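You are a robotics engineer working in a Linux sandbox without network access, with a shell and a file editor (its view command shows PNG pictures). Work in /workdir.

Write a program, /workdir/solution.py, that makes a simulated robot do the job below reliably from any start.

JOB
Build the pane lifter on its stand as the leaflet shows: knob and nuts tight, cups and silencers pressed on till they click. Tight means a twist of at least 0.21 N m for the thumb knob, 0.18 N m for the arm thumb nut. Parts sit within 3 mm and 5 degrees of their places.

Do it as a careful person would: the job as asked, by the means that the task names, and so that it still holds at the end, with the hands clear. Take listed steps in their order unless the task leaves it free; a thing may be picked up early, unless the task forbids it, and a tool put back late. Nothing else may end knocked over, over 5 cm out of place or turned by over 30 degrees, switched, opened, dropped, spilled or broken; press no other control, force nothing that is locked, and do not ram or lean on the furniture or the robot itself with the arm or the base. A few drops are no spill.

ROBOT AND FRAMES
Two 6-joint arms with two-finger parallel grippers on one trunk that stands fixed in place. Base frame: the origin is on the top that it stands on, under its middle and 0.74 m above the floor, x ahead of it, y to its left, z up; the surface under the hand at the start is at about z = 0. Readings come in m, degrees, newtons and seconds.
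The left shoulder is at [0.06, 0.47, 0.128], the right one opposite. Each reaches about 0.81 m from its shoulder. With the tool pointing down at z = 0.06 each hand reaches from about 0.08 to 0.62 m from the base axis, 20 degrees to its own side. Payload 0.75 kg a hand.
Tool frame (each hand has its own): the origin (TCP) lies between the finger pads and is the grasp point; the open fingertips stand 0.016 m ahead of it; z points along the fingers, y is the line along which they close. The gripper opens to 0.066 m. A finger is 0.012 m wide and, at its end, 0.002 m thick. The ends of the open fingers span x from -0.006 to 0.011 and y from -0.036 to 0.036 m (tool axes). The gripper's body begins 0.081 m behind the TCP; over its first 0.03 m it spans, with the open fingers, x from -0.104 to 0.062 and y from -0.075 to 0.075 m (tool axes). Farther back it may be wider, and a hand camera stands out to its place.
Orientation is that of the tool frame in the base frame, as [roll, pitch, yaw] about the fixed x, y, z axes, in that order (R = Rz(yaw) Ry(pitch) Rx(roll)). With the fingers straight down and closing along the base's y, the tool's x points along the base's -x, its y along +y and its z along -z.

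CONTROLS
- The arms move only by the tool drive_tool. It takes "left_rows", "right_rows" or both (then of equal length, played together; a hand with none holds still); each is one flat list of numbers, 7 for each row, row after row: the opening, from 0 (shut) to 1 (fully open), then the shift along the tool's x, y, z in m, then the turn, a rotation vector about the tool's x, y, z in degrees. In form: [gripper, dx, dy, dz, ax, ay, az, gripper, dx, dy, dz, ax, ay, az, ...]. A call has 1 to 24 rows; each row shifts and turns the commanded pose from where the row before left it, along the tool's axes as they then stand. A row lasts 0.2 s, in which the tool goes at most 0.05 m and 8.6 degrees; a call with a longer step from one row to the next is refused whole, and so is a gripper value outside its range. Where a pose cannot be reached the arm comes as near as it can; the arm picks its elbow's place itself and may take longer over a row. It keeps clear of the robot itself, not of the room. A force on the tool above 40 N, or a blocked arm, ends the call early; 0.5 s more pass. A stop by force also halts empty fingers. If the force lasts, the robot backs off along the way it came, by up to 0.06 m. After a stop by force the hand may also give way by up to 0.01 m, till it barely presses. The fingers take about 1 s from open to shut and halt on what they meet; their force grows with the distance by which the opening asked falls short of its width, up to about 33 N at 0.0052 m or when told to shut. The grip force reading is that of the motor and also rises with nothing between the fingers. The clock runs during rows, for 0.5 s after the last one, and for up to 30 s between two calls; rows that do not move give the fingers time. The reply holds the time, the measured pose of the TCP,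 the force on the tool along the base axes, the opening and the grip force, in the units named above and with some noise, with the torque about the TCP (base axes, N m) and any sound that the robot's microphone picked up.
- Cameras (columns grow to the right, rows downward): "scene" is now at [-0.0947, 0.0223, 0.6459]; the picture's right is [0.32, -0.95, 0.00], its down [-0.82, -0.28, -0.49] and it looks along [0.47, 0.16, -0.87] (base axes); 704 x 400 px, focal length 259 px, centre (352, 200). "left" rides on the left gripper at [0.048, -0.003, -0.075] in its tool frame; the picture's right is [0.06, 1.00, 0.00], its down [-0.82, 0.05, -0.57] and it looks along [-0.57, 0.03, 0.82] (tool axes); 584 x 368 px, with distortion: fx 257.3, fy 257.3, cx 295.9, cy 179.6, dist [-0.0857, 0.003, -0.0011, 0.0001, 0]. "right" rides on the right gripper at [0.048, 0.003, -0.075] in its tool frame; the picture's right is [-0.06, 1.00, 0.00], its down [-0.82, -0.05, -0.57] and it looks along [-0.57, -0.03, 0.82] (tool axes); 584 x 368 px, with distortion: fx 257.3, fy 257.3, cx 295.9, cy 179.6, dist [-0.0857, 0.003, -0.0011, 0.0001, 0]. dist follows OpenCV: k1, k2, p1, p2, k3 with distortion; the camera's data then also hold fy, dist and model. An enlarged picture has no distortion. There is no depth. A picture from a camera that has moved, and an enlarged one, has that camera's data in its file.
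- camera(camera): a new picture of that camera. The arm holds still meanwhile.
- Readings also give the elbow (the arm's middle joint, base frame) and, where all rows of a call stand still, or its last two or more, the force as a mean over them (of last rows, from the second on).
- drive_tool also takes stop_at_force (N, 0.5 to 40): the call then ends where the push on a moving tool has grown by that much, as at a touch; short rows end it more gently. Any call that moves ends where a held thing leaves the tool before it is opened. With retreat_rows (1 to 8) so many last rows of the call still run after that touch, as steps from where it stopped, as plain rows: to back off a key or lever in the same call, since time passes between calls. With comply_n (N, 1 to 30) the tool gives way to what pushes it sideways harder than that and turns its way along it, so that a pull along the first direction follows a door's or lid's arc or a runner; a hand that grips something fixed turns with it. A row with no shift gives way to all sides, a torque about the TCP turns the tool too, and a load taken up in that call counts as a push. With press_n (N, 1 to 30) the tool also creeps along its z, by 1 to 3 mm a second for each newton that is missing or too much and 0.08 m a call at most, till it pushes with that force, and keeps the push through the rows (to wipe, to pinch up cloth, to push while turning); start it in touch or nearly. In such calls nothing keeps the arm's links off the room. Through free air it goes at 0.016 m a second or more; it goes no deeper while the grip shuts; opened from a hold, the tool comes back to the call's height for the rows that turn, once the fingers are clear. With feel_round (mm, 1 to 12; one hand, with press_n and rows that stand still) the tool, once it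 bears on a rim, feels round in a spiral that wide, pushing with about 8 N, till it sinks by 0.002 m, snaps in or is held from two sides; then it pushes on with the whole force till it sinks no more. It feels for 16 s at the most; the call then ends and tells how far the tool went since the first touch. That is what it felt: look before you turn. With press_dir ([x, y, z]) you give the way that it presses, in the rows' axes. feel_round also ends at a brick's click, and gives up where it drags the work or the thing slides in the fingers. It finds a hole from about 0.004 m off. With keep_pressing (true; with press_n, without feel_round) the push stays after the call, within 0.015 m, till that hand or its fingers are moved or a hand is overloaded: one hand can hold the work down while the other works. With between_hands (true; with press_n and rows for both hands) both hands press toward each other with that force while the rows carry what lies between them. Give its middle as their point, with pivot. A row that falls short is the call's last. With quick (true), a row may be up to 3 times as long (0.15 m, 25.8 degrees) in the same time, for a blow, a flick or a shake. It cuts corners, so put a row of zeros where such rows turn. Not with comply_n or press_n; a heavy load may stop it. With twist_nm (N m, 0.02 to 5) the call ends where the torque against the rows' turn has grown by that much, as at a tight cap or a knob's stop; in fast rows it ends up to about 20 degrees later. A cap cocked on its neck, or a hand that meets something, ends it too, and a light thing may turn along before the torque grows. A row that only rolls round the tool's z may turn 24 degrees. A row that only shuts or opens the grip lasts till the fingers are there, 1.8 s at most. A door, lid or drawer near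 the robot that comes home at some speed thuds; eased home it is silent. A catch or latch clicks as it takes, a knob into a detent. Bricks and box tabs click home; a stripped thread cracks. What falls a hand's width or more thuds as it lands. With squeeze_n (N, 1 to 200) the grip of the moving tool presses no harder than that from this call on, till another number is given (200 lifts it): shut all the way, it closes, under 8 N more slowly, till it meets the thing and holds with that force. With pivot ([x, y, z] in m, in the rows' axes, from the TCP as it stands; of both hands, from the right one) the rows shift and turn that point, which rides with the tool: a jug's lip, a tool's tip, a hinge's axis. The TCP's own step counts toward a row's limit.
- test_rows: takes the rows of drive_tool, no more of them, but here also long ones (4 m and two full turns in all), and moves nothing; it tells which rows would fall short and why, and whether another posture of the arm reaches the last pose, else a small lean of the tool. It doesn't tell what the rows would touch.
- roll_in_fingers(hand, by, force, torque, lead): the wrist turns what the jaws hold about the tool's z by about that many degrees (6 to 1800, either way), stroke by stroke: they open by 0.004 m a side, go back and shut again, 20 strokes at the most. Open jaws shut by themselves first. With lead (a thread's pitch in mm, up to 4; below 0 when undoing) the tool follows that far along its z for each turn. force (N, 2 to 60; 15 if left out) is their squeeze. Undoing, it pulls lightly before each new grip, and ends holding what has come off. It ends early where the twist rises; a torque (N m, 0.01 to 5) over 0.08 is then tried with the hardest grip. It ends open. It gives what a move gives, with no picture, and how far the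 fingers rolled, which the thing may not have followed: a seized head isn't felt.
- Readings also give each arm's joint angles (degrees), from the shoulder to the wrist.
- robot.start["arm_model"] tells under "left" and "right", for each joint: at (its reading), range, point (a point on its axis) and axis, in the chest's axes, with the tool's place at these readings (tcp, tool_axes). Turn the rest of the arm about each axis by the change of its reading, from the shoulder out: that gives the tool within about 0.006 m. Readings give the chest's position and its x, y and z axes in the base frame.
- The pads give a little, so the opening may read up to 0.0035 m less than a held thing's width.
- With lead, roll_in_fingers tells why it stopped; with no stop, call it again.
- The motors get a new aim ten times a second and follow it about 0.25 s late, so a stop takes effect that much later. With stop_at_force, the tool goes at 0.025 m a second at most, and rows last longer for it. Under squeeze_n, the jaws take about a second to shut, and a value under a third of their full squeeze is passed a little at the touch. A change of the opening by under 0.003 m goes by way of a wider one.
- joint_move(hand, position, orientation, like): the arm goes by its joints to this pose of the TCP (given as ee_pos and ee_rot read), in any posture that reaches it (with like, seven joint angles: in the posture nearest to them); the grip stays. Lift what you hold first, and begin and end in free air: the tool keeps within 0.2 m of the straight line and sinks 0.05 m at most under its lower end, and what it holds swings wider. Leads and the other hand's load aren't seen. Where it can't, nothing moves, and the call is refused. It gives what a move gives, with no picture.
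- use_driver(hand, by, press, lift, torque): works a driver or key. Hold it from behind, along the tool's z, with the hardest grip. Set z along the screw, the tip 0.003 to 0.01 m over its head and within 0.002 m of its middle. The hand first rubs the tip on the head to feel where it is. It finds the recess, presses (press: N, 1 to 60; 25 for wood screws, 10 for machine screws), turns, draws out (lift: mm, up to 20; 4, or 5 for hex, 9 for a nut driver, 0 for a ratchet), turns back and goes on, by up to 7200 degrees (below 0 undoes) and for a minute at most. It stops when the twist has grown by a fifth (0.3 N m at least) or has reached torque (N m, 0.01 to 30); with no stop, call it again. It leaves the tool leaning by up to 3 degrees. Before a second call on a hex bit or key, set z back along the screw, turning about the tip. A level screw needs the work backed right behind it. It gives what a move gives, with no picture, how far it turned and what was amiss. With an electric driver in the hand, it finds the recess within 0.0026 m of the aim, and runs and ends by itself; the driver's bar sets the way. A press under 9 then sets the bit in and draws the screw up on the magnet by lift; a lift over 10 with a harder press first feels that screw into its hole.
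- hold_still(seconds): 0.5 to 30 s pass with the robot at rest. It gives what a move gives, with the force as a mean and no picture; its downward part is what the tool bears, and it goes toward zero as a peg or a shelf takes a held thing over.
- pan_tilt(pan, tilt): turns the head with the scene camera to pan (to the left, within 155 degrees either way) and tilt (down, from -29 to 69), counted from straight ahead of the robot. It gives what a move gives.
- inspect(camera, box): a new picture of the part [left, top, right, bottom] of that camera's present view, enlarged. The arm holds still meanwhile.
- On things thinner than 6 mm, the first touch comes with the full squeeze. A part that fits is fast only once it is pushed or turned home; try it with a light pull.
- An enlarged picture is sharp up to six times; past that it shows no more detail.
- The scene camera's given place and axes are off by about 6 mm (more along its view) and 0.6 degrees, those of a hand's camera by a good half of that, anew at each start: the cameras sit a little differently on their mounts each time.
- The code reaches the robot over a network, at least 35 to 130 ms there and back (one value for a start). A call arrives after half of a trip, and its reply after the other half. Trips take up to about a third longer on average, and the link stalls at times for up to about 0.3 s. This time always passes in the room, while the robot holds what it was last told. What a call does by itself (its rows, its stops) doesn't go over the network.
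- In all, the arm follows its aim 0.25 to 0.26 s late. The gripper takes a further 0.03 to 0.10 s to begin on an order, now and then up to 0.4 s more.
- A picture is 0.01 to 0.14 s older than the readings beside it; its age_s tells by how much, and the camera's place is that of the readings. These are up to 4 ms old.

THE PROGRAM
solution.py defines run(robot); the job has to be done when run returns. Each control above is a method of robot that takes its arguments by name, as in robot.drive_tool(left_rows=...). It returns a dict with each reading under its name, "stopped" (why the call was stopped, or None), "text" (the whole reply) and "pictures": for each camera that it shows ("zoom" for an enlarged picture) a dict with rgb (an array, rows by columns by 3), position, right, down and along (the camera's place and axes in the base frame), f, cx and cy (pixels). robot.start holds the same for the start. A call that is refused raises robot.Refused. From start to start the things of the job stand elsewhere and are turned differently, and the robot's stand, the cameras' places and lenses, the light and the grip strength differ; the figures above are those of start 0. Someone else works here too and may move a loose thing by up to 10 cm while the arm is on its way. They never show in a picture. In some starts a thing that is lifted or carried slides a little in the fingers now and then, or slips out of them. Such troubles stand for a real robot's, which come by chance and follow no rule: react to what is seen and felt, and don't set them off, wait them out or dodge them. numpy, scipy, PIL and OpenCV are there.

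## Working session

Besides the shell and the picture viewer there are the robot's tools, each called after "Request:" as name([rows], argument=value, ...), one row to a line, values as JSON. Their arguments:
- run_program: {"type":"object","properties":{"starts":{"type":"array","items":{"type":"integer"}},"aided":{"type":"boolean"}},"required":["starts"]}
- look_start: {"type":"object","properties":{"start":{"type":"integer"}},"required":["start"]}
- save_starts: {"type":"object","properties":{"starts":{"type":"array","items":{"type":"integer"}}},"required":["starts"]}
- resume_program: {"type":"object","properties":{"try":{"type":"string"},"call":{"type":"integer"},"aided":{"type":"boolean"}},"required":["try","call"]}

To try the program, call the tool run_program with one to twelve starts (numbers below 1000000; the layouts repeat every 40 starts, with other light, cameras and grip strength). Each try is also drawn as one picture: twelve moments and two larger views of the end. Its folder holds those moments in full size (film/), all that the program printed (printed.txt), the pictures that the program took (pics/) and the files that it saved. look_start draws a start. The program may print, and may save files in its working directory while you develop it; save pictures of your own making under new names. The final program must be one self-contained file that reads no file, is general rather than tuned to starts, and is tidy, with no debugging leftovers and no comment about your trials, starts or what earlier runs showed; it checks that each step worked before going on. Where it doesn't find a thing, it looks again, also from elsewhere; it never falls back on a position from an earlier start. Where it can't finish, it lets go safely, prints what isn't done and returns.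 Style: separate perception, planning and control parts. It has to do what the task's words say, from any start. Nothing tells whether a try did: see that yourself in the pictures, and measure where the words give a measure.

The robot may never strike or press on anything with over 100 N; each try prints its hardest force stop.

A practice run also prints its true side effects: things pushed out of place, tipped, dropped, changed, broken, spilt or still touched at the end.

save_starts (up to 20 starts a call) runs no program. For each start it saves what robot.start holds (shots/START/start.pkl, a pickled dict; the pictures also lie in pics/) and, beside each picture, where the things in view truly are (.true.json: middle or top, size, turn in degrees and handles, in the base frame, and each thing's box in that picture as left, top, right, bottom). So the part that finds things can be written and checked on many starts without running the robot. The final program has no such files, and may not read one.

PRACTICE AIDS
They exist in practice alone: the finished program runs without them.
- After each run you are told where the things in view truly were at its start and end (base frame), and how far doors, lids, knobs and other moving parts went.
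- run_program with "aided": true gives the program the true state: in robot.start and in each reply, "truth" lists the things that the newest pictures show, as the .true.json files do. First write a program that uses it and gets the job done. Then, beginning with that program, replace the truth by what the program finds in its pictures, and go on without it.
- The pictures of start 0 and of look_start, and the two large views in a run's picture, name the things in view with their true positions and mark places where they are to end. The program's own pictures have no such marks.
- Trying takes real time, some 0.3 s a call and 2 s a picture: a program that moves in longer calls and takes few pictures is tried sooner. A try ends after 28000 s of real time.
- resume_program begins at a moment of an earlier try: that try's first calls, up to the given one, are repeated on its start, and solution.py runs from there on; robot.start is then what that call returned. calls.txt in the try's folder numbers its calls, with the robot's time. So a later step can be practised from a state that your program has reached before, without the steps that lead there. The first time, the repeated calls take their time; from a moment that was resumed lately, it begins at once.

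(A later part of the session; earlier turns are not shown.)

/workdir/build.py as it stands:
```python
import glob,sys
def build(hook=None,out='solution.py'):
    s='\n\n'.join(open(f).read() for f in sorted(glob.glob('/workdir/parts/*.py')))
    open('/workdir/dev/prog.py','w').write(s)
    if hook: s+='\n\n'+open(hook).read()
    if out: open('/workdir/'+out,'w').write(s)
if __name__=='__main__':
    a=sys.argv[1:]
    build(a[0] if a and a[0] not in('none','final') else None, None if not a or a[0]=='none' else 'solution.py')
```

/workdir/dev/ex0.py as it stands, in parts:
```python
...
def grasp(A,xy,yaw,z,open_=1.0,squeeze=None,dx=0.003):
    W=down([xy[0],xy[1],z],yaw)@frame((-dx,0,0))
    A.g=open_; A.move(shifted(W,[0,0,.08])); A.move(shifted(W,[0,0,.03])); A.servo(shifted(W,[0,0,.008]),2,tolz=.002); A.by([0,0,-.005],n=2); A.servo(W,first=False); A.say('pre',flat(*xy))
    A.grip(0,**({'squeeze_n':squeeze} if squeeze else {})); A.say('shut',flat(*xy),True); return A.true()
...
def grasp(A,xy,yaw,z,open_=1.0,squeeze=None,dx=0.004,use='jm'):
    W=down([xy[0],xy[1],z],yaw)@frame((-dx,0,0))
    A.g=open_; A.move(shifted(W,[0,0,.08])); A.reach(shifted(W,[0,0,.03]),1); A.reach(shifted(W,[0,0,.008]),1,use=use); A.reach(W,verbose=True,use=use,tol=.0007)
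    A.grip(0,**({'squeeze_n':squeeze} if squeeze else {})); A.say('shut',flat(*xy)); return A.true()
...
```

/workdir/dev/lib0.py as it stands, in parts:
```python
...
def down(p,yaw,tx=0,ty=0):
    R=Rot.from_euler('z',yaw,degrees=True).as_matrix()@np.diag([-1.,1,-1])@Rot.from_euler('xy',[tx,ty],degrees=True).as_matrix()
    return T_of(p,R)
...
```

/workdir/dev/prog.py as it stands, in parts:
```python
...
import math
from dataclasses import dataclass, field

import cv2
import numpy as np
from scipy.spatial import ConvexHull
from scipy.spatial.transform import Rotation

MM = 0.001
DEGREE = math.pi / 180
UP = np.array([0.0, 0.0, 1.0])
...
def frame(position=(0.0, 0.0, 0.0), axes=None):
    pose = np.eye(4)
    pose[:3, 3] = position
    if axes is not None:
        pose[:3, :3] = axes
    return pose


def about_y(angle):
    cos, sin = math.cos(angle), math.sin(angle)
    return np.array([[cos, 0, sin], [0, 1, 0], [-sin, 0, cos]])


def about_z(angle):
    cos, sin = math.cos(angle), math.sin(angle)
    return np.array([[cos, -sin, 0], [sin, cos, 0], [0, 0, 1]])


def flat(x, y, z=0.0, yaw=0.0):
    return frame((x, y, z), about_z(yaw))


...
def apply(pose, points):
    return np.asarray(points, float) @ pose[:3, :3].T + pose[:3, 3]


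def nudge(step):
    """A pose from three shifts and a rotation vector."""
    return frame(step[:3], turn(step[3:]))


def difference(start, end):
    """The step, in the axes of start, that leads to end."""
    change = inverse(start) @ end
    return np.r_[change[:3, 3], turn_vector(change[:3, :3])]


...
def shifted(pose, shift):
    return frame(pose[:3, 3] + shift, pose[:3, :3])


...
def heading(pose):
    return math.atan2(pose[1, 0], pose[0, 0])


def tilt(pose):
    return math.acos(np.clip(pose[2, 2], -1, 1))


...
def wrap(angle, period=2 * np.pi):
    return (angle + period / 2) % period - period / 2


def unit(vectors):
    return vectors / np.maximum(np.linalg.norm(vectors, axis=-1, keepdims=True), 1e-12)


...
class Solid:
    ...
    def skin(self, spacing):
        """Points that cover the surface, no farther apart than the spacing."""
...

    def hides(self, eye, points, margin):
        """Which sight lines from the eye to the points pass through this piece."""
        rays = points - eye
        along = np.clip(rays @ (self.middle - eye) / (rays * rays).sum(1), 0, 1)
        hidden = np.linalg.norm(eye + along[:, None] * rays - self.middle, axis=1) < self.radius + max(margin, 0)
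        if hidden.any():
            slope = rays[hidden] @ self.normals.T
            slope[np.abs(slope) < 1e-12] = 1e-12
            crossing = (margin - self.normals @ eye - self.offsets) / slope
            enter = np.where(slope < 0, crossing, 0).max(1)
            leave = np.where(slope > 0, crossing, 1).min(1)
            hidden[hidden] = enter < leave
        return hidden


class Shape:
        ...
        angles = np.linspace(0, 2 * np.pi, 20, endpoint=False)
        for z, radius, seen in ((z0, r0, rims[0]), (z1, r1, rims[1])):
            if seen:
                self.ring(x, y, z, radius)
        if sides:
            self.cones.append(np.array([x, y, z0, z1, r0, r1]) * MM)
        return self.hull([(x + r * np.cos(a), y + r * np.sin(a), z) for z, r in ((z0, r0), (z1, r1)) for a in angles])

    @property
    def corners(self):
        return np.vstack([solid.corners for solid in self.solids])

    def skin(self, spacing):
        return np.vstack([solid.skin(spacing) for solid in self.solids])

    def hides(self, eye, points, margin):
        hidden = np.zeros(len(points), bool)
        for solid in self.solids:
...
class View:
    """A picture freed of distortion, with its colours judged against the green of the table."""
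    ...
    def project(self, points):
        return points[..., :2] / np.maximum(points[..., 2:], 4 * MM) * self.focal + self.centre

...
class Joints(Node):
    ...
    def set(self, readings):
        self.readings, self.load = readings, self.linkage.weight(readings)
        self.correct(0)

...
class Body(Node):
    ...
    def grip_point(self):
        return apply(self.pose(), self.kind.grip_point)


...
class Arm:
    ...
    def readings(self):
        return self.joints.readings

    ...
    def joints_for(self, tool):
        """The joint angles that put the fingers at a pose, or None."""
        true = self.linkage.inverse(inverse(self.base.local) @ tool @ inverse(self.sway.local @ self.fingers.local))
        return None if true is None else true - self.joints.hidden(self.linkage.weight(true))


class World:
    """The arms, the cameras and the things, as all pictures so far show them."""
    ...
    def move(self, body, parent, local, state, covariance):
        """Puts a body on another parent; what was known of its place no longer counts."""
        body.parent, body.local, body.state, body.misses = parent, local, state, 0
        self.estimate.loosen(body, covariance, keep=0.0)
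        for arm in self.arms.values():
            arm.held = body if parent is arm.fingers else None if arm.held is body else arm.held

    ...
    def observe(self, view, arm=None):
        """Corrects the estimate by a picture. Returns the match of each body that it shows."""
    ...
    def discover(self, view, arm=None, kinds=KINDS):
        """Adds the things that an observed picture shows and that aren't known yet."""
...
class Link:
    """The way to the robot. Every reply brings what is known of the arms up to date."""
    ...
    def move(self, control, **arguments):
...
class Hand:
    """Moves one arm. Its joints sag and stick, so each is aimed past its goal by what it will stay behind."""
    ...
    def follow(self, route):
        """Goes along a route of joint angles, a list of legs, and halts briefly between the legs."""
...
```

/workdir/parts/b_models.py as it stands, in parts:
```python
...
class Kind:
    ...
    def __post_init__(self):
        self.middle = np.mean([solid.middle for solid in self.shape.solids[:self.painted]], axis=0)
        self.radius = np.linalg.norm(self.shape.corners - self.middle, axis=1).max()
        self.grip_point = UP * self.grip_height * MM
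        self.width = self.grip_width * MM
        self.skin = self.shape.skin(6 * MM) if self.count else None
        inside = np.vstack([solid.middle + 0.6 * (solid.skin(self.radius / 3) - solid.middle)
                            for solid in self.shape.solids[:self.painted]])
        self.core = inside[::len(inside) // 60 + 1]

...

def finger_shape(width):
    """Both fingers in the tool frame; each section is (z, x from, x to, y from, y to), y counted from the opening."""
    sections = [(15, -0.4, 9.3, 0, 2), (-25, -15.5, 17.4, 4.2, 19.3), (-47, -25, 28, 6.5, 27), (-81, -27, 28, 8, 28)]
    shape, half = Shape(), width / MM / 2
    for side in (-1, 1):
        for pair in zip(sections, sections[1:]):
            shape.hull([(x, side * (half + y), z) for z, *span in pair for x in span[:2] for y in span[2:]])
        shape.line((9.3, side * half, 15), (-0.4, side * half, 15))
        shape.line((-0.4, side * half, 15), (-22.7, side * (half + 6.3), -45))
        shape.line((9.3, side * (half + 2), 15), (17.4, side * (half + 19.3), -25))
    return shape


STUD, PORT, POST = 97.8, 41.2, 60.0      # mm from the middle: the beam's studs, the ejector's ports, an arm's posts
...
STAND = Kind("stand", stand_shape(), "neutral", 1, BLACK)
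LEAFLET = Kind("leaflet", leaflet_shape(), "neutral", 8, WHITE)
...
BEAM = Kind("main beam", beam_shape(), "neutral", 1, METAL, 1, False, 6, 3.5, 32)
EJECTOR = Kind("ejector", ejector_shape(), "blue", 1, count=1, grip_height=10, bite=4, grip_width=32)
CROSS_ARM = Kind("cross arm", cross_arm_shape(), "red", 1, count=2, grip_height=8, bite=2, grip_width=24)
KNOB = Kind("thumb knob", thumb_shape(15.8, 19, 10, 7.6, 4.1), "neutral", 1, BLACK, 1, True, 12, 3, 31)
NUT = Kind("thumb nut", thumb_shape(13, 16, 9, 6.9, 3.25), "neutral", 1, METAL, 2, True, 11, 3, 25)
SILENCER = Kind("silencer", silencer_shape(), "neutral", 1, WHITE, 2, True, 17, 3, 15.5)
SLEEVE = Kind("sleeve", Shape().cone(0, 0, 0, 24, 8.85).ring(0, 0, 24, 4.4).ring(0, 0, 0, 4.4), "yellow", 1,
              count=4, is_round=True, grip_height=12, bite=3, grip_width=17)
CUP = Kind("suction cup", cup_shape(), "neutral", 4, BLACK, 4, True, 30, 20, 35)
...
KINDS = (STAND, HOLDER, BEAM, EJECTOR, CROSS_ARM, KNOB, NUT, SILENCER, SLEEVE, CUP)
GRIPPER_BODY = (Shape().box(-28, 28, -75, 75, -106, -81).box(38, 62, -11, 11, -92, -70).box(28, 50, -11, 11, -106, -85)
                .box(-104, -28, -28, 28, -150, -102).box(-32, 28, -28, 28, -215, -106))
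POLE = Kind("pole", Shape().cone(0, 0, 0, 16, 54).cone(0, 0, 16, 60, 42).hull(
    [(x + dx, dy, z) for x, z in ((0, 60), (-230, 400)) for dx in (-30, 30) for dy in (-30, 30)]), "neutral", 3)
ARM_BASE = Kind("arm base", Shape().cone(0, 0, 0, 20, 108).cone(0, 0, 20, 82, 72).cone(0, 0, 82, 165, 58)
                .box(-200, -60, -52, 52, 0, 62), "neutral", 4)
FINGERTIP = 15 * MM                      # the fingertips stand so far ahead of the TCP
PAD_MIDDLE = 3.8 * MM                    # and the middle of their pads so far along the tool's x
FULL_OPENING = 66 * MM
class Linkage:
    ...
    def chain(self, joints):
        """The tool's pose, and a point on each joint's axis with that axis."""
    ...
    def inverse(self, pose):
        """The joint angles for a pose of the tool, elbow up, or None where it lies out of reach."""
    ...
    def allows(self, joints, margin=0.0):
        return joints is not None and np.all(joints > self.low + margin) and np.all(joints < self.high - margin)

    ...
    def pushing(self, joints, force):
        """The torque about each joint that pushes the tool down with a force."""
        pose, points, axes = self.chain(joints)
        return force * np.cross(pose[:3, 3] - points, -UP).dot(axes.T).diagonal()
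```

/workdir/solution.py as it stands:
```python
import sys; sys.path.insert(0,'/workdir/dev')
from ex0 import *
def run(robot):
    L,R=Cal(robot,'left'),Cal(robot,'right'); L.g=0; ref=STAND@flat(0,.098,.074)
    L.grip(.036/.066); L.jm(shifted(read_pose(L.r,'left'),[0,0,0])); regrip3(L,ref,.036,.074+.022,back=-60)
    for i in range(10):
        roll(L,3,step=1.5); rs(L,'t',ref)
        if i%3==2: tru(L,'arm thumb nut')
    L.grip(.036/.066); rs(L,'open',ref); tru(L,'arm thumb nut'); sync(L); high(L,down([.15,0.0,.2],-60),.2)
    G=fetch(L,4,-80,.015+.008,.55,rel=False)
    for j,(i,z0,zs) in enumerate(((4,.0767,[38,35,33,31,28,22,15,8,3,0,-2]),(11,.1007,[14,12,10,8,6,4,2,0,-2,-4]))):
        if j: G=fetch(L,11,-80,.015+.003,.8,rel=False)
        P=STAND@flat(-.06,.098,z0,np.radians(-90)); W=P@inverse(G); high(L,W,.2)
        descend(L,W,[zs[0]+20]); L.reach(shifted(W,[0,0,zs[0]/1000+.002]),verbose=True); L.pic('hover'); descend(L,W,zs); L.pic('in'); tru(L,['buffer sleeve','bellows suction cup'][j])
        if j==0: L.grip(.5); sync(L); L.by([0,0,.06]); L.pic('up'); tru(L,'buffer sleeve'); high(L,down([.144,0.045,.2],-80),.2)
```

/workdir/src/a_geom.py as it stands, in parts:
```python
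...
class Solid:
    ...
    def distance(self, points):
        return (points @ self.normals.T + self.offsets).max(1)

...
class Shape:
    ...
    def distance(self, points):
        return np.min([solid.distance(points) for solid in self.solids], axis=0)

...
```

```bash
cd /workdir && python3 - <<'E'
p='/workdir/parts/b_models.py'; s=open(p).read()
s=s.replace("return force * np.cross(pose[:3, 3] - points, -UP).dot(axes.T).diagonal()","return force * (np.cross(pose[:3, 3] - points, -UP) * axes).sum(1)")
s=s.replace('''        self.skin = self.shape.skin(6 * MM) if self.count else None
''','''        self.span = 2 * self.shape.corners[:, 1].max()
        self.skin = self.shape.skin(5 * MM if self.count else max(6 * MM, self.radius / 11))
''')
s=s.replace('''def finger_shape(width):
''','''@lru_cache(maxsize=32)
def finger_shape(width):
''')
open(p,'w').write(s)
p='/workdir/parts/a_geom.py'; s=open(p).read()
s=s.replace("from dataclasses import dataclass, field\n","from dataclasses import dataclass, field\nfrom functools import cached_property, lru_cache\n")
s=s.replace("from scipy.spatial import ConvexHull\n","from scipy.spatial import ConvexHull, cKDTree\n")
s=s.replace("    @property\n    def corners(self):","    @cached_property\n    def corners(self):")
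s=s.replace('''    def hides(self, eye, points, margin):
        hidden = np.zeros(len(points), bool)
''','''    def distance(self, points, far):
        """How far the nearest of the points lies outside the shape, at most `far`."""
        points = points[np.all((points > self.corners.min(0) - far) & (points < self.corners.max(0) + far), axis=1)]
        return min((points @ solid.normals.T + solid.offsets).max(1).min(initial=far) for solid in self.solids)

    def hides(self, eye, points, margin):
        hidden = np.zeros(len(points), bool)
''')
open(p,'w').write(s)
E
cat > parts/e_plan.py <<'E'
# ======================================================================================
# Planning
# ======================================================================================

@dataclass(eq=False)
class Place:
    """Where a part belongs. Heights are counted up from its seat."""

    name: str
    kind: Kind
    base: "Place"                    # what bears the pegs or the port that it goes on
    local: np.ndarray
    entries: tuple = ()              # the heights at which it meets them
    thread: float = 0.0              # the height at which its thread begins
    twist: float = 0.0               # N m that make it tight
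    clicks: bool = False
    body: Body = None

    def seat(self):
        return self.base.pose() @ self.local

    def pose(self):
        return self.body.pose() if self.body else self.seat()

    def misfit(self, body):
        """How far a body lies beside the seat and above it, and by what angle it is turned from it."""
        pose = inverse(self.seat()) @ body.pose()
        angle = max(tilt(pose), 0 if self.kind.is_round else abs(wrap(heading(pose), math.pi)))
        return np.hypot(*pose[:2, 3]), pose[2, 3], angle


def leaflet_order():
    """The stand, and the places in the order of the leaflet's steps."""
    def place(name, kind, base, x, z, *entries, **traits):
        local = flat(x * MM, 0, z * MM, 0 if kind.is_round else math.pi / 2)
        return Place(name, kind, base, local, tuple(entry * MM for entry in entries), **traits)

    sides = {"left": 1, "right": -1}
    stand = Place("stand", STAND, None, np.eye(4))
    beam = place("main beam", BEAM, stand, 0, 50, 43, 17)
    ejector = place("ejector", EJECTOR, stand, 0, 62, 31, 5)
    knob = place("thumb knob", KNOB, stand, 0, 84, 9, thread=8 * MM, twist=0.21)
    arms = [place(f"{side} cross arm", CROSS_ARM, beam, way * STUD, 12, 24, 4) for side, way in sides.items()]
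    nuts = [place(f"{side} thumb nut", NUT, beam, way * STUD, 24, 12, thread=5.5 * MM, twist=0.18)
            for side, way in sides.items()]
    silencers = [place(f"{side} silencer", SILENCER, ejector, way * PORT, 12.8, 9.2, clicks=True)
                 for side, way in sides.items()]
    posts = [(f"{end} {side}", arm, way * POST) for side, arm in zip(sides, arms) for end, way in (("far", -1), ("near", 1))]
    sleeves = [place(f"{name} sleeve", SLEEVE, arm, x, 15, 35) for name, arm, x in posts]
    cups = [place(f"{name} cup", CUP, arm, x, 38.7, 11.3, clicks=True) for name, arm, x in posts]
    return stand, [beam, ejector, knob, *arms, *nuts, *silencers, *sleeves, *cups]


def downward(yaw, lean=0.0):
    """The axes of a tool that points down with its x away from a heading, then leans toward that heading."""
    return about_z(yaw) @ about_y(math.pi - lean)


def in_fingers(kind, pose):
    """A part's pose in the tool frame once the fingers have centred and squared it."""
    axes = about_y(math.atan2(pose[0, 2], pose[2, 2]))
    return frame(apply(pose, kind.grip_point) * (1, 0, 1) - axes @ kind.grip_point, axes)


def cheapest(candidates, price):
    """Of candidates (least cost, choice), the (cost, choice) that is cheapest with its further price added."""
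    best = (math.inf, None)
    for least, choice in sorted(candidates, key=lambda candidate: candidate[0]):
        if least >= best[0]:
            break
        cost = least + price(choice)
        if cost < best[0]:
            best = (cost, choice)
    return best


class Space:
    """Points on everything that stands in the way."""

    FAR, LINK_RADIUS = 30 * MM, 40 * MM

    def __init__(self, world, without=None, planned=()):
        things = [(body.kind, body.pose()) for body in world.bodies if body is not without and body.state != "held"]
        things += [(place.kind, place.seat()) for place in planned if place.body is None]
        self.points = np.vstack([apply(pose, kind.skin) for kind, pose in things])
        self.high = self.points[self.points[:, 2] > 70 * MM]

    def around(self, shape, pose):
        return shape.distance(apply(inverse(pose), self.points), self.FAR)

    def clearance(self, arm, joints, tool, opening, load=None):
        """The room around the hand and the forearm, and around a load given as (kind, pose in the tool frame)."""
        shoulder, _, elbow, wrist = arm.linkage.chain(joints)[1][:4]
        room = min(self.around(finger_shape(opening), tool), self.around(GRIPPER_BODY, tool),
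                   apply(tool, GRIPPER_BODY.corners)[:, 2].min())
        along = np.clip((self.high - wrist) @ (elbow - wrist) / arm.linkage.fore ** 2, 0, 0.8)
        gaps = np.linalg.norm(self.high - wrist - along[:, None] * (elbow - wrist), axis=1)
        room = min(room, gaps.min() - self.LINK_RADIUS)
        if load:
            shape, pose = load[0].shape, tool @ load[1]
            upper_arm = apply(inverse(pose), np.linspace(shoulder, elbow, 12))
            room = min(room, self.around(shape, pose), shape.distance(upper_arm, 0.1) - self.LINK_RADIUS)
        return room


@dataclass
class Grasp:
    arm: Arm
    body: Body
    local: np.ndarray                # the tool's pose in the body's frame
    way: np.ndarray                  # the direction from which the hand comes


@dataclass
class Delivery:
    """Where a held part goes: into its place, spun about its axis, or else onto the table."""

    pose: np.ndarray
    place: Place = None
    spin: np.ndarray = None
    rest: str = "upright"


class Planner:
    """Chooses arms, grasps, places on the table and routes. Costs are in units of about one handover."""

    LEANS = np.radians([0, 15, -15, 30, -30, 45, -45])
    TURNS = np.radians(np.arange(0, 360, 15))
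    GAP = 12 * MM                    # by so much the fingers open wider than a part
    HOVER = 45 * MM                  # the hand looks from so far above its goal
    STROKE = 158 * DEGREE            # screwing turns the last joint from minus this to this
    RANKS = {"upright": 0, "lying": 1, "edge": 1.2, "inverted": 2}

    def __init__(self, world, places):
        self.world, self.places = world, places
        self.failures = {}           # body: the tool axes with which grasping it has failed

    def opening(self, kind):
        return round(kind.span + self.GAP, 3)

    def joints(self, arm, tool, reserve=0.0):
        """The joint angles for a pose, or None unless they keep clear of the arm's limits."""
        joints = arm.joints_for(tool)
        if not arm.linkage.allows(joints, (3 + 3 * reserve) * DEGREE) or joints[4] < (6 + 4 * reserve) * DEGREE:
            return None
        return joints if joints[2] - arm.linkage.crank > (12 + 8 * reserve) * DEGREE else None

    def strain(self, arm, tool):
        """What a pose costs by its lean, by the camera's slant and by the arm's stretch."""
        lean = math.acos(np.clip(-tool[2, 2], -1, 1)) / DEGREE
        slant = math.acos(np.clip(-(tool @ arm.mount)[2, 2], -1, 1)) / DEGREE
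        stretch = arm.linkage.stretch(tool)
        if lean > 52 or stretch > 1.02:
            return math.inf
        return 0.3 * (lean / 30) ** 2 + 0.4 * (max(slant - 40, 0) / 25) ** 2 + 3 * max(stretch - 0.94, 0)

    def crowding(self, arm, space, tools, opening, load, reserve):
        """What it costs to pass through poses by how tight they are. The load counts from the second on."""
        postures = [self.joints(arm, tool, reserve) for tool in tools]
        if any(joints is None for joints in postures):
            return math.inf
        room = math.inf
        for index, (joints, tool) in enumerate(zip(postures, tools)):
            room = min(room, space.clearance(arm, joints, tool, opening, load if index else None))
            if room < (1 + reserve) * MM:
                return math.inf
        return 1.2 * max(1 - room / (12 * MM), 0) ** 2

    # Taking a part ---------------------------------------------------------------------

    def grasps(self, body):
        """All poses of the tool in which the fingers close level across the body."""
        kind, pose = body.kind, body.pose()
        if kind.is_round and abs(pose[2, 2]) > math.cos(25 * DEGREE):
            yaws = [yaw for yaw in self.TURNS if abs(about_z(yaw)[:, 1] @ pose[:3, 2]) < 0.1]
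        else:
            along = pose[:3, 2 if kind.is_round else 0]
            yaws = math.atan2(along[1], along[0]) + np.array([0, math.pi])
        floor = apply(pose, kind.shape.corners)[:, 2].min()
        tips = np.array([[-4 * MM, 0, FINGERTIP], [11 * MM, 0, FINGERTIP]])
        for yaw in yaws:
            for lean in self.LEANS:
                axes = downward(yaw, lean)
                tool = frame(body.grip_point() - axes @ (PAD_MIDDLE, 0, FINGERTIP - kind.bite * MM), axes)
                yield shifted(tool, UP * max(floor + 2.5 * MM - apply(tool, tips)[:, 2].min(), 0))

    def take(self, body, onward, planned=()):
        """The cheapest (cost, Grasp) for a body, given what it costs to go on with it: onward(arm, pose in fingers)."""
        space, kind, candidates = Space(self.world, body, planned), body.kind, []
        for tool in self.grasps(body):
            held = in_fingers(kind, inverse(tool) @ body.pose())
            repeats = sum(np.trace(axes.T @ tool[:3, :3]) > 2.75 for axes in self.failures.get(body, []))
            for arm in self.world.arms.values():
                cost = self.strain(arm, tool) + 0.7 * repeats
                if cost < math.inf:
                    candidates.append((cost + onward(arm, held), (arm, tool, held, UP)))
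                    if tool[2, 2] > -0.9:
                        candidates.append((candidates[-1][0] + 0.5, (arm, tool, held, unit(UP / 4 - tool[:3, 2]))))

        def price(choice):
            arm, tool, held, way = choice
            if GRIPPER_BODY.distance(apply(held, kind.skin), Space.FAR) < 6 * MM:
                return math.inf
            tools = [shifted(tool, way * rise) for rise in (0, 0.012, 0.028, self.HOVER, 0.07)]
            reachable = tools[:4] + tools[4:] * (self.joints(arm, tools[4]) is not None)
            return self.crowding(arm, space, reachable, self.opening(kind), (kind, held), 1)

        cost, choice = cheapest(candidates, price)
        return cost, choice and Grasp(choice[0], body, inverse(body.pose()) @ choice[1], choice[3])

    def fetch(self, place, bodies, aside=False):
        """The best Grasp of one of the bodies for a place, or to set one aside; None if there is none."""
        known = {}

        def onward(arm, held):
            key = (arm, round(math.atan2(held[0, 2], held[2, 2]) / (5 * DEGREE)))
            if key not in known:
                known[key] = self.deliver(arm, place, held, aside, reserve=1)[0]
            return known[key]

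        def preference(cost, grasp):
            spans = [np.linalg.norm(grasp.body.grip_point() - arm.linkage.shoulder) for arm in self.world.arms.values()]
            return cost - 0.2 * max(spans) + 2 * max(1.25 - grasp.body.score, 0)

        options = [option for option in (self.take(body, onward) for body in bodies) if option[1]]
        return min(options, key=lambda option: preference(*option))[1] if options else None

    def is_in_the_way(self, body):
        """Whether the parts mounted before it would leave the hand too little room to take a body."""
        last = max(index for index, place in enumerate(self.places) if place.kind is body.kind)
        later = self.take(body, lambda arm, held: 0, self.places[:last])[0]
        return later > 0.7 and later > self.take(body, lambda arm, held: 0)[0] + 0.3

    # Bringing it somewhere -------------------------------------------------------------

    def deliver(self, arm, place, held, aside=False, reserve=0):
        """The cheapest (cost, Delivery) for a part that the arm holds so."""
        direct = (math.inf, None) if aside else self.mounting(arm, place, held, reserve)
        if direct[0] < 1:
            return direct
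        return min(direct, self.setting_down(arm, place, held, aside, reserve), key=lambda option: option[0])

    def mounting(self, arm, place, held, reserve):
        space, seat, candidates = Space(self.world), place.seat(), []
        lean = math.acos(np.clip(-held[2, 2], -1, 1))
        if lean > (7 if place.twist else 40 - 5 * reserve) * DEGREE:
            return math.inf, None
        inward = unit(place.base.pose()[:2, 3] - seat[:2, 3]) * (place.base.base is not None)
        for turn_angle in self.TURNS if place.kind.is_round else (0, math.pi):
            spin = flat(0, 0, 0, turn_angle)
            tool = seat @ spin @ inverse(held)
            cost = self.strain(arm, shifted(tool, UP * place.entries[0])) + 0.08 * (1 - tool[:2, 0] @ inward)
            joints = self.joints(arm, tool) if place.twist else None
            if joints is not None:
                cost += abs(joints[5] + self.STROKE) / (60 * DEGREE) - 0.16
            candidates.append((cost, Delivery(seat @ spin, place, spin)))

        def price(delivery):
            rises = (0, place.entries[0] / 2, place.entries[0] + 0.02)
            tools = [shifted(delivery.pose @ inverse(held), UP * rise) for rise in rises]
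            return self.crowding(arm, space, tools, self.opening(place.kind), None, reserve) / 3

        return cheapest(candidates, price)

    def setting_down(self, arm, place, held, aside, reserve):
        """The cheapest way onto the table, as upright as can be, for the arm that is to mount the part."""
        kind, space = place.kind, Space(self.world, planned=self.places)
        taker = min(self.world.arms.values(), key=lambda other: np.linalg.norm(place.seat()[:3, 3] - other.linkage.shoulder))
        spots = np.mgrid[0.08:0.52:0.02, -0.4:0.41:0.02].reshape(2, -1).T
        room = cKDTree(space.points[:, :2]).query(spots)[0] - kind.span / 2
        spans = [np.linalg.norm(spots - other.linkage.shoulder[:2], axis=1) for other in (arm, taker)]
        costs = np.maximum(1 - room / 0.06, 0) ** 2 + 0.3 * spans[0]
        costs += (2 if aside else 10) * np.maximum(spans[1] - 0.53, 0) + 10 * np.maximum(0.28 - np.minimum(*spans), 0)
        fit = (room > 0.022) & (aside | (spans[1] < 0.66))
        candidates = []
        for rest, resting in kind.rests.items():
            for spin in (0, math.pi) if rest != "upright" else (0,):
                axes = (resting @ flat(0, 0, 0, spin) @ inverse(held))[:3, :3]
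                if axes[2, 2] > -math.cos(52 * DEGREE) or abs(axes[2, 1]) > 0.2:
                    continue
                near = fit & (spans[0] < 0.575 + arm.linkage.hand * np.hypot(*axes[:2, 2]))
                for index in np.flatnonzero(near)[np.argsort(costs[near])][:12 if kind.is_round else 30]:
                    for yaw in self.TURNS[::2]:
                        pose = flat(*spots[index], 0, yaw) @ resting @ flat(0, 0, 0, spin)
                        cost = 1 + 1.5 * self.RANKS[rest] + costs[index] + self.strain(arm, pose @ inverse(held))
                        candidates.append((cost, Delivery(pose, rest=rest)))

        def price(delivery):
            tools = [shifted(delivery.pose @ inverse(held), UP * rise) for rise in (0, 0, 0.02, self.HOVER)]
            return self.crowding(arm, space, tools, self.opening(kind), (kind, held), reserve)

        return cheapest(candidates, price)

    # Moving through free air -----------------------------------------------------------

    def at_radius(self, arm, tool, least, most):
        """The pose shifted toward or away from the arm's shoulder till it lies within these distances of it."""
        out = (tool[:3, 3] - arm.linkage.shoulder) * (1, 1, 0)
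        return shifted(tool, unit(out) * np.clip(np.linalg.norm(out), least, most) - out)

    def within_reach(self, arm, tool):
        """The joint angles for a pose, or for the nearest that the arm reaches on the way to a middle distance."""
        middle = self.at_radius(arm, tool, 0.36, 0.36)[:3, 3] - tool[:3, 3]
        for share in np.linspace(0, 1, int(np.linalg.norm(middle) / 0.005) + 1):
            joints = self.joints(arm, shifted(tool, middle * share))
            if joints is not None:
                return joints
        return None

    def line(self, arm, start, end):
        """Joint angles along the straight line between two poses."""
        step = difference(start, end)
        count = math.ceil(max(np.linalg.norm(step[:3]) / 0.02, np.linalg.norm(step[3:]) / (7 * DEGREE), 1e-6))
        return [self.within_reach(arm, start @ nudge(step * (index + 1) / count)) for index in range(count)]

    def route(self, arm, goal):
        """The legs of the lowest clear route to a pose: up, across and down. None if there is none."""
        space, start = Space(self.world), arm.tool()
        load = arm.held and (arm.held.kind, arm.held.local)
        lowest = max(start[2, 3], goal[2, 3]) if np.linalg.norm(start[:3, 3] - goal[:3, 3]) < 0.15 else 0.08
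        heights = [lowest] + [height for height in (0.12, 0.16, 0.19, 0.22, 0.26, 0.31) if height > lowest]
        best = (3 * MM, None)
        for height in heights:
            for radii in ((0, 1), (0.3, 0.46), (0.34, 0.36)):
                tops = [shifted(pose, UP * max(height - pose[2, 3], 0)) for pose in (start, goal)]
                across = self.crossing(arm, tops, radii, height)
                if across is None:
                    continue
                room = math.inf
                for joints in across[::-1]:
                    room = min(room, space.clearance(arm, joints, arm.tool(joints), round(arm.width, 3), load))
                    if room <= best[0]:
                        break
                legs = [self.line(arm, start, tops[0]), across, self.line(arm, tops[1], goal)]
                if room > best[0] and all(joints is not None for leg in legs for joints in leg):
                    best = (room, [leg for leg in legs if len(leg) > 1 or leg is legs[2]])
                if best[0] > 18 * MM:
                    return best[1]
        return best[1]

    def crossing(self, arm, ends, radii, height):
        """Joint angles from one pose to the other, by the joints, no lower than a height and between two radii."""
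        stations = [ends[0], *(self.at_radius(arm, end, *radii) for end in ends), ends[1]]
        stations = [self.within_reach(arm, station) for station in stations]
        if any(station is None for station in stations):
            return None
        path = []
        for start, end in zip(stations, stations[1:]):
            change = difference(arm.tool(start), arm.tool(end))
            count = math.ceil(max(np.linalg.norm(change[:3]) / 0.033, np.abs(end - start).max() / (7 * DEGREE)))
            for share in (np.arange(count) + 1) / max(count, 1):
                tool = arm.tool(start + share * (end - start))
                path.append(self.within_reach(arm, shifted(tool, UP * max(height - tool[2, 3], 0))))
        return None if any(joints is None for joints in path) else path

    def parking(self, arm):
        return frame(arm.linkage.shoulder * (1, 1, 0) + (0.26, 0, 0.3), downward(0))

    def viewpoint(self, arm, point, roll, distance=0.23):
        """A pose with a clear view of a point, the hand rolled by an angle from its usual stance, or None."""
        out = point - arm.linkage.shoulder
        space = Space(self.world)
        for lean in np.radians([0, 20] if np.hypot(*out[:2]) < 0.45 else [20, 0]):
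            axes = downward(math.atan2(out[1], out[0]), lean) @ about_z(roll)
            joints = self.within_reach(arm, frame(point - axes @ (arm.mount[:3, 3] + (-distance / 3, 0, distance)), axes))
            if joints is not None and space.clearance(arm, joints, arm.tool(joints), FULL_OPENING) > 25 * MM:
                return arm.tool(joints)
        return None
E
cat > dev/hook_survey.py <<'E'
import pickle
def run(robot):
    W=World(robot.start); L=Link(robot,W); stand,places=leaflet_order(); P=Planner(W,places)
    H={a:Hand(L,a) for a in W.arms.values()}
    for a,h in H.items(): h.follow(P.route(a,P.parking(a)))
    log=[]
    def slim(r): return {k:v for k,v in r.items() if k!='text'}
    r=L.move('pan_tilt',pan=0,tilt=58)
    r=robot.camera(camera='scene'); log.append(('scene',None,slim(r))); v=View(r['pictures']['scene']); W.observe(v); W.discover(v,kinds=[LEAFLET]); W.discover(v,kinds=[STAND])
    pts=np.array([[x,y,0] for x,y in((0.0,.45),(0.0,-.45),(.3,.68),(.3,-.68),(.72,.6),(.72,-.6))]); px=v.project(apply(inverse(v.given_pose),pts))
    lo=np.maximum(px.min(0),0); hi=np.minimum(px.max(0),v.size); size=v.size/3
    n=np.ceil((hi-lo-size)/(size-36)).astype(int)+1; print(lo,hi,n)
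    for y in np.linspace(lo[1],hi[1]-size[1],n[1]):
        for x in np.linspace(lo[0],hi[0]-size[0],n[0]):
            log.append(('zoom',None,slim(robot.inspect(camera='scene',box=[int(x),int(y),int(x+size[0]),int(y+size[1])]))))
    st=W.things(STAND)[0].pose()[:3,3]
    for a,h in H.items():
        sg=1 if a.side=='left' else -1
        for pt,roll in ((st,0),(st,90),(st,-90),(np.array([.2,.22*sg,0]),-150*sg),(np.array([.36,.4*sg,0]),150*sg),(np.array([.36,.3*sg,0]),0)):
            T=P.viewpoint(a,pt,np.radians(roll))
            R=None if T is None else P.route(a,T)
            if R is None: print('skip',a.side,roll,T is None); continue
            t=time.process_time()
            try: h.follow(R)
            except Setback as e: print(e)
            e=difference(T,a.tool()); print('%.0f/%.1f'%(np.linalg.norm(e[:3])*1000,np.degrees(np.linalg.norm(e[3:]))),end=' ')
            log.append((a.side,(a.readings.copy(),a.width),slim(robot.camera(camera=a.side))))
        h.follow(P.route(a,P.parking(a)))
    pickle.dump((dict(robot.start),log),open('log.pkl','wb')); print(time.process_time())
import time
E
python3 build.py dev/hook_survey.py && python3 - <<'E'
import sys,pickle,time; sys.path.insert(0,'/workdir/dev')
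t=time.time()
from prog import *
print(time.time()-t,[len(k.skin) for k in KINDS+(LEAFLET,POLE,ARM_BASE)])
for s in (0,1,18):
  S=pickle.load(open(f'/workdir/shots/{s}/start.pkl','rb'))
  W=World(S); stand,places=leaflet_order(); P=Planner(W,places)
  v=View(S['pictures']['scene']); W.observe(v); W.discover(v,kinds=[LEAFLET]); W.discover(v,kinds=[STAND]); st=W.things(STAND)[0].pose()[:3,3]
  for a in W.arms.values():
    t=time.time(); R=P.route(a,P.parking(a)); print([len(l) for l in R],time.time()-t); a.joints.set(R[-1][-1])
    sg=1 if a.side=='left' else -1
    for pt,roll in ((st,0),(st,90),(st,-90),(np.array([.2,.22*sg,0]),-150*sg),(np.array([.36,.4*sg,0]),150*sg),(np.array([.36,.3*sg,0]),0)):
        t=time.time(); T=P.viewpoint(a,pt,np.radians(roll)); R=None if T is None else P.route(a,T)
        print('  ',roll,T is not None and T[:3,3].round(2),R and [len(l) for l in R],round(time.time()-t,2))
        if R: a.joints.set(R[-1][-1])
E
```

```text
1.805208683013916 [1032, 222, 1126, 498, 762, 252, 220, 209, 146, 573, 1113, 231, 1030]
[12, 1] 0.04761457443237305
   0 [0.34 0.15 0.16] [11, 1] 0.04
   90 [0.38 0.15 0.16] [14, 1] 0.05
   -90 [0.33 0.11 0.16] [28, 1] 0.1
   -150 [0.2  0.19 0.16] [9, 1] 0.04
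   150 [0.39 0.41 0.16] [44, 1] 0.14
   0 [0.34 0.32 0.16] [23, 1] 0.04
[11, 1] 0.02404022216796875
   0 [0.32 0.06 0.14] [17, 1] 0.04
   90 [0.3  0.09 0.15] [15, 1] 0.03
   -90 [0.36 0.07 0.15] [28, 1] 0.07
   150 [ 0.2  -0.19  0.16] [37, 1] 0.06
   -150 [ 0.39 -0.41  0.16] [45, 1] 0.09
   0 [ 0.34 -0.32  0.16] [22, 1] 0.05
[3, 3, 1] 0.019072771072387695
   0 [0.24 0.11 0.14] [13, 1] 0.05
   90 [0.28 0.09 0.15] [14, 1] 0.04
   -90 [0.23 0.07 0.14] [28, 1] 0.09
   -150 [0.2  0.19 0.16] [9, 1] 0.04
   150 [0.39 0.4  0.16] [44, 1] 0.11
   0 [0.34 0.32 0.16] [22, 1] 0.07
[3, 5, 1] 0.024459123611450195
   0 [ 0.25 -0.04  0.14] [15, 1] 0.04
   90 [ 0.23 -0.01  0.15] [14, 1] 0.03
   -90 [ 0.28 -0.02  0.15] [28, 1] 0.05
   150 [ 0.2  -0.19  0.16] [36, 1] 0.1
   -150 [ 0.39 -0.4   0.16] [44, 1] 0.13
   0 [ 0.34 -0.32  0.16] [22, 1] 0.07
[1] 0.007855892181396484
   0 [ 0.38 -0.05  0.14] [17, 1] 0.04
   90 [ 0.41 -0.06  0.15] [15, 1] 0.06
   -90 [ 0.36 -0.09  0.15] [28, 1] 0.09
   -150 [0.2  0.19 0.16] [13, 1] 0.04
   150 [0.39 0.41 0.16] [44, 1] 0.11
   0 [0.34 0.32 0.16] [22, 1] 0.07
[3, 2] 0.016278743743896484
   0 [ 0.36 -0.18  0.14] [11, 1] 0.04
   90 [ 0.36 -0.14  0.15] [14, 1] 0.03
   -90 [ 0.4  -0.18  0.15] [29, 1] 0.05
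   150 [ 0.2  -0.19  0.16] [37, 1] 0.07
   -150 [ 0.39 -0.41  0.16] [44, 1] 0.07
   0 [ 0.34 -0.32  0.16] [22, 1] 0.05
```

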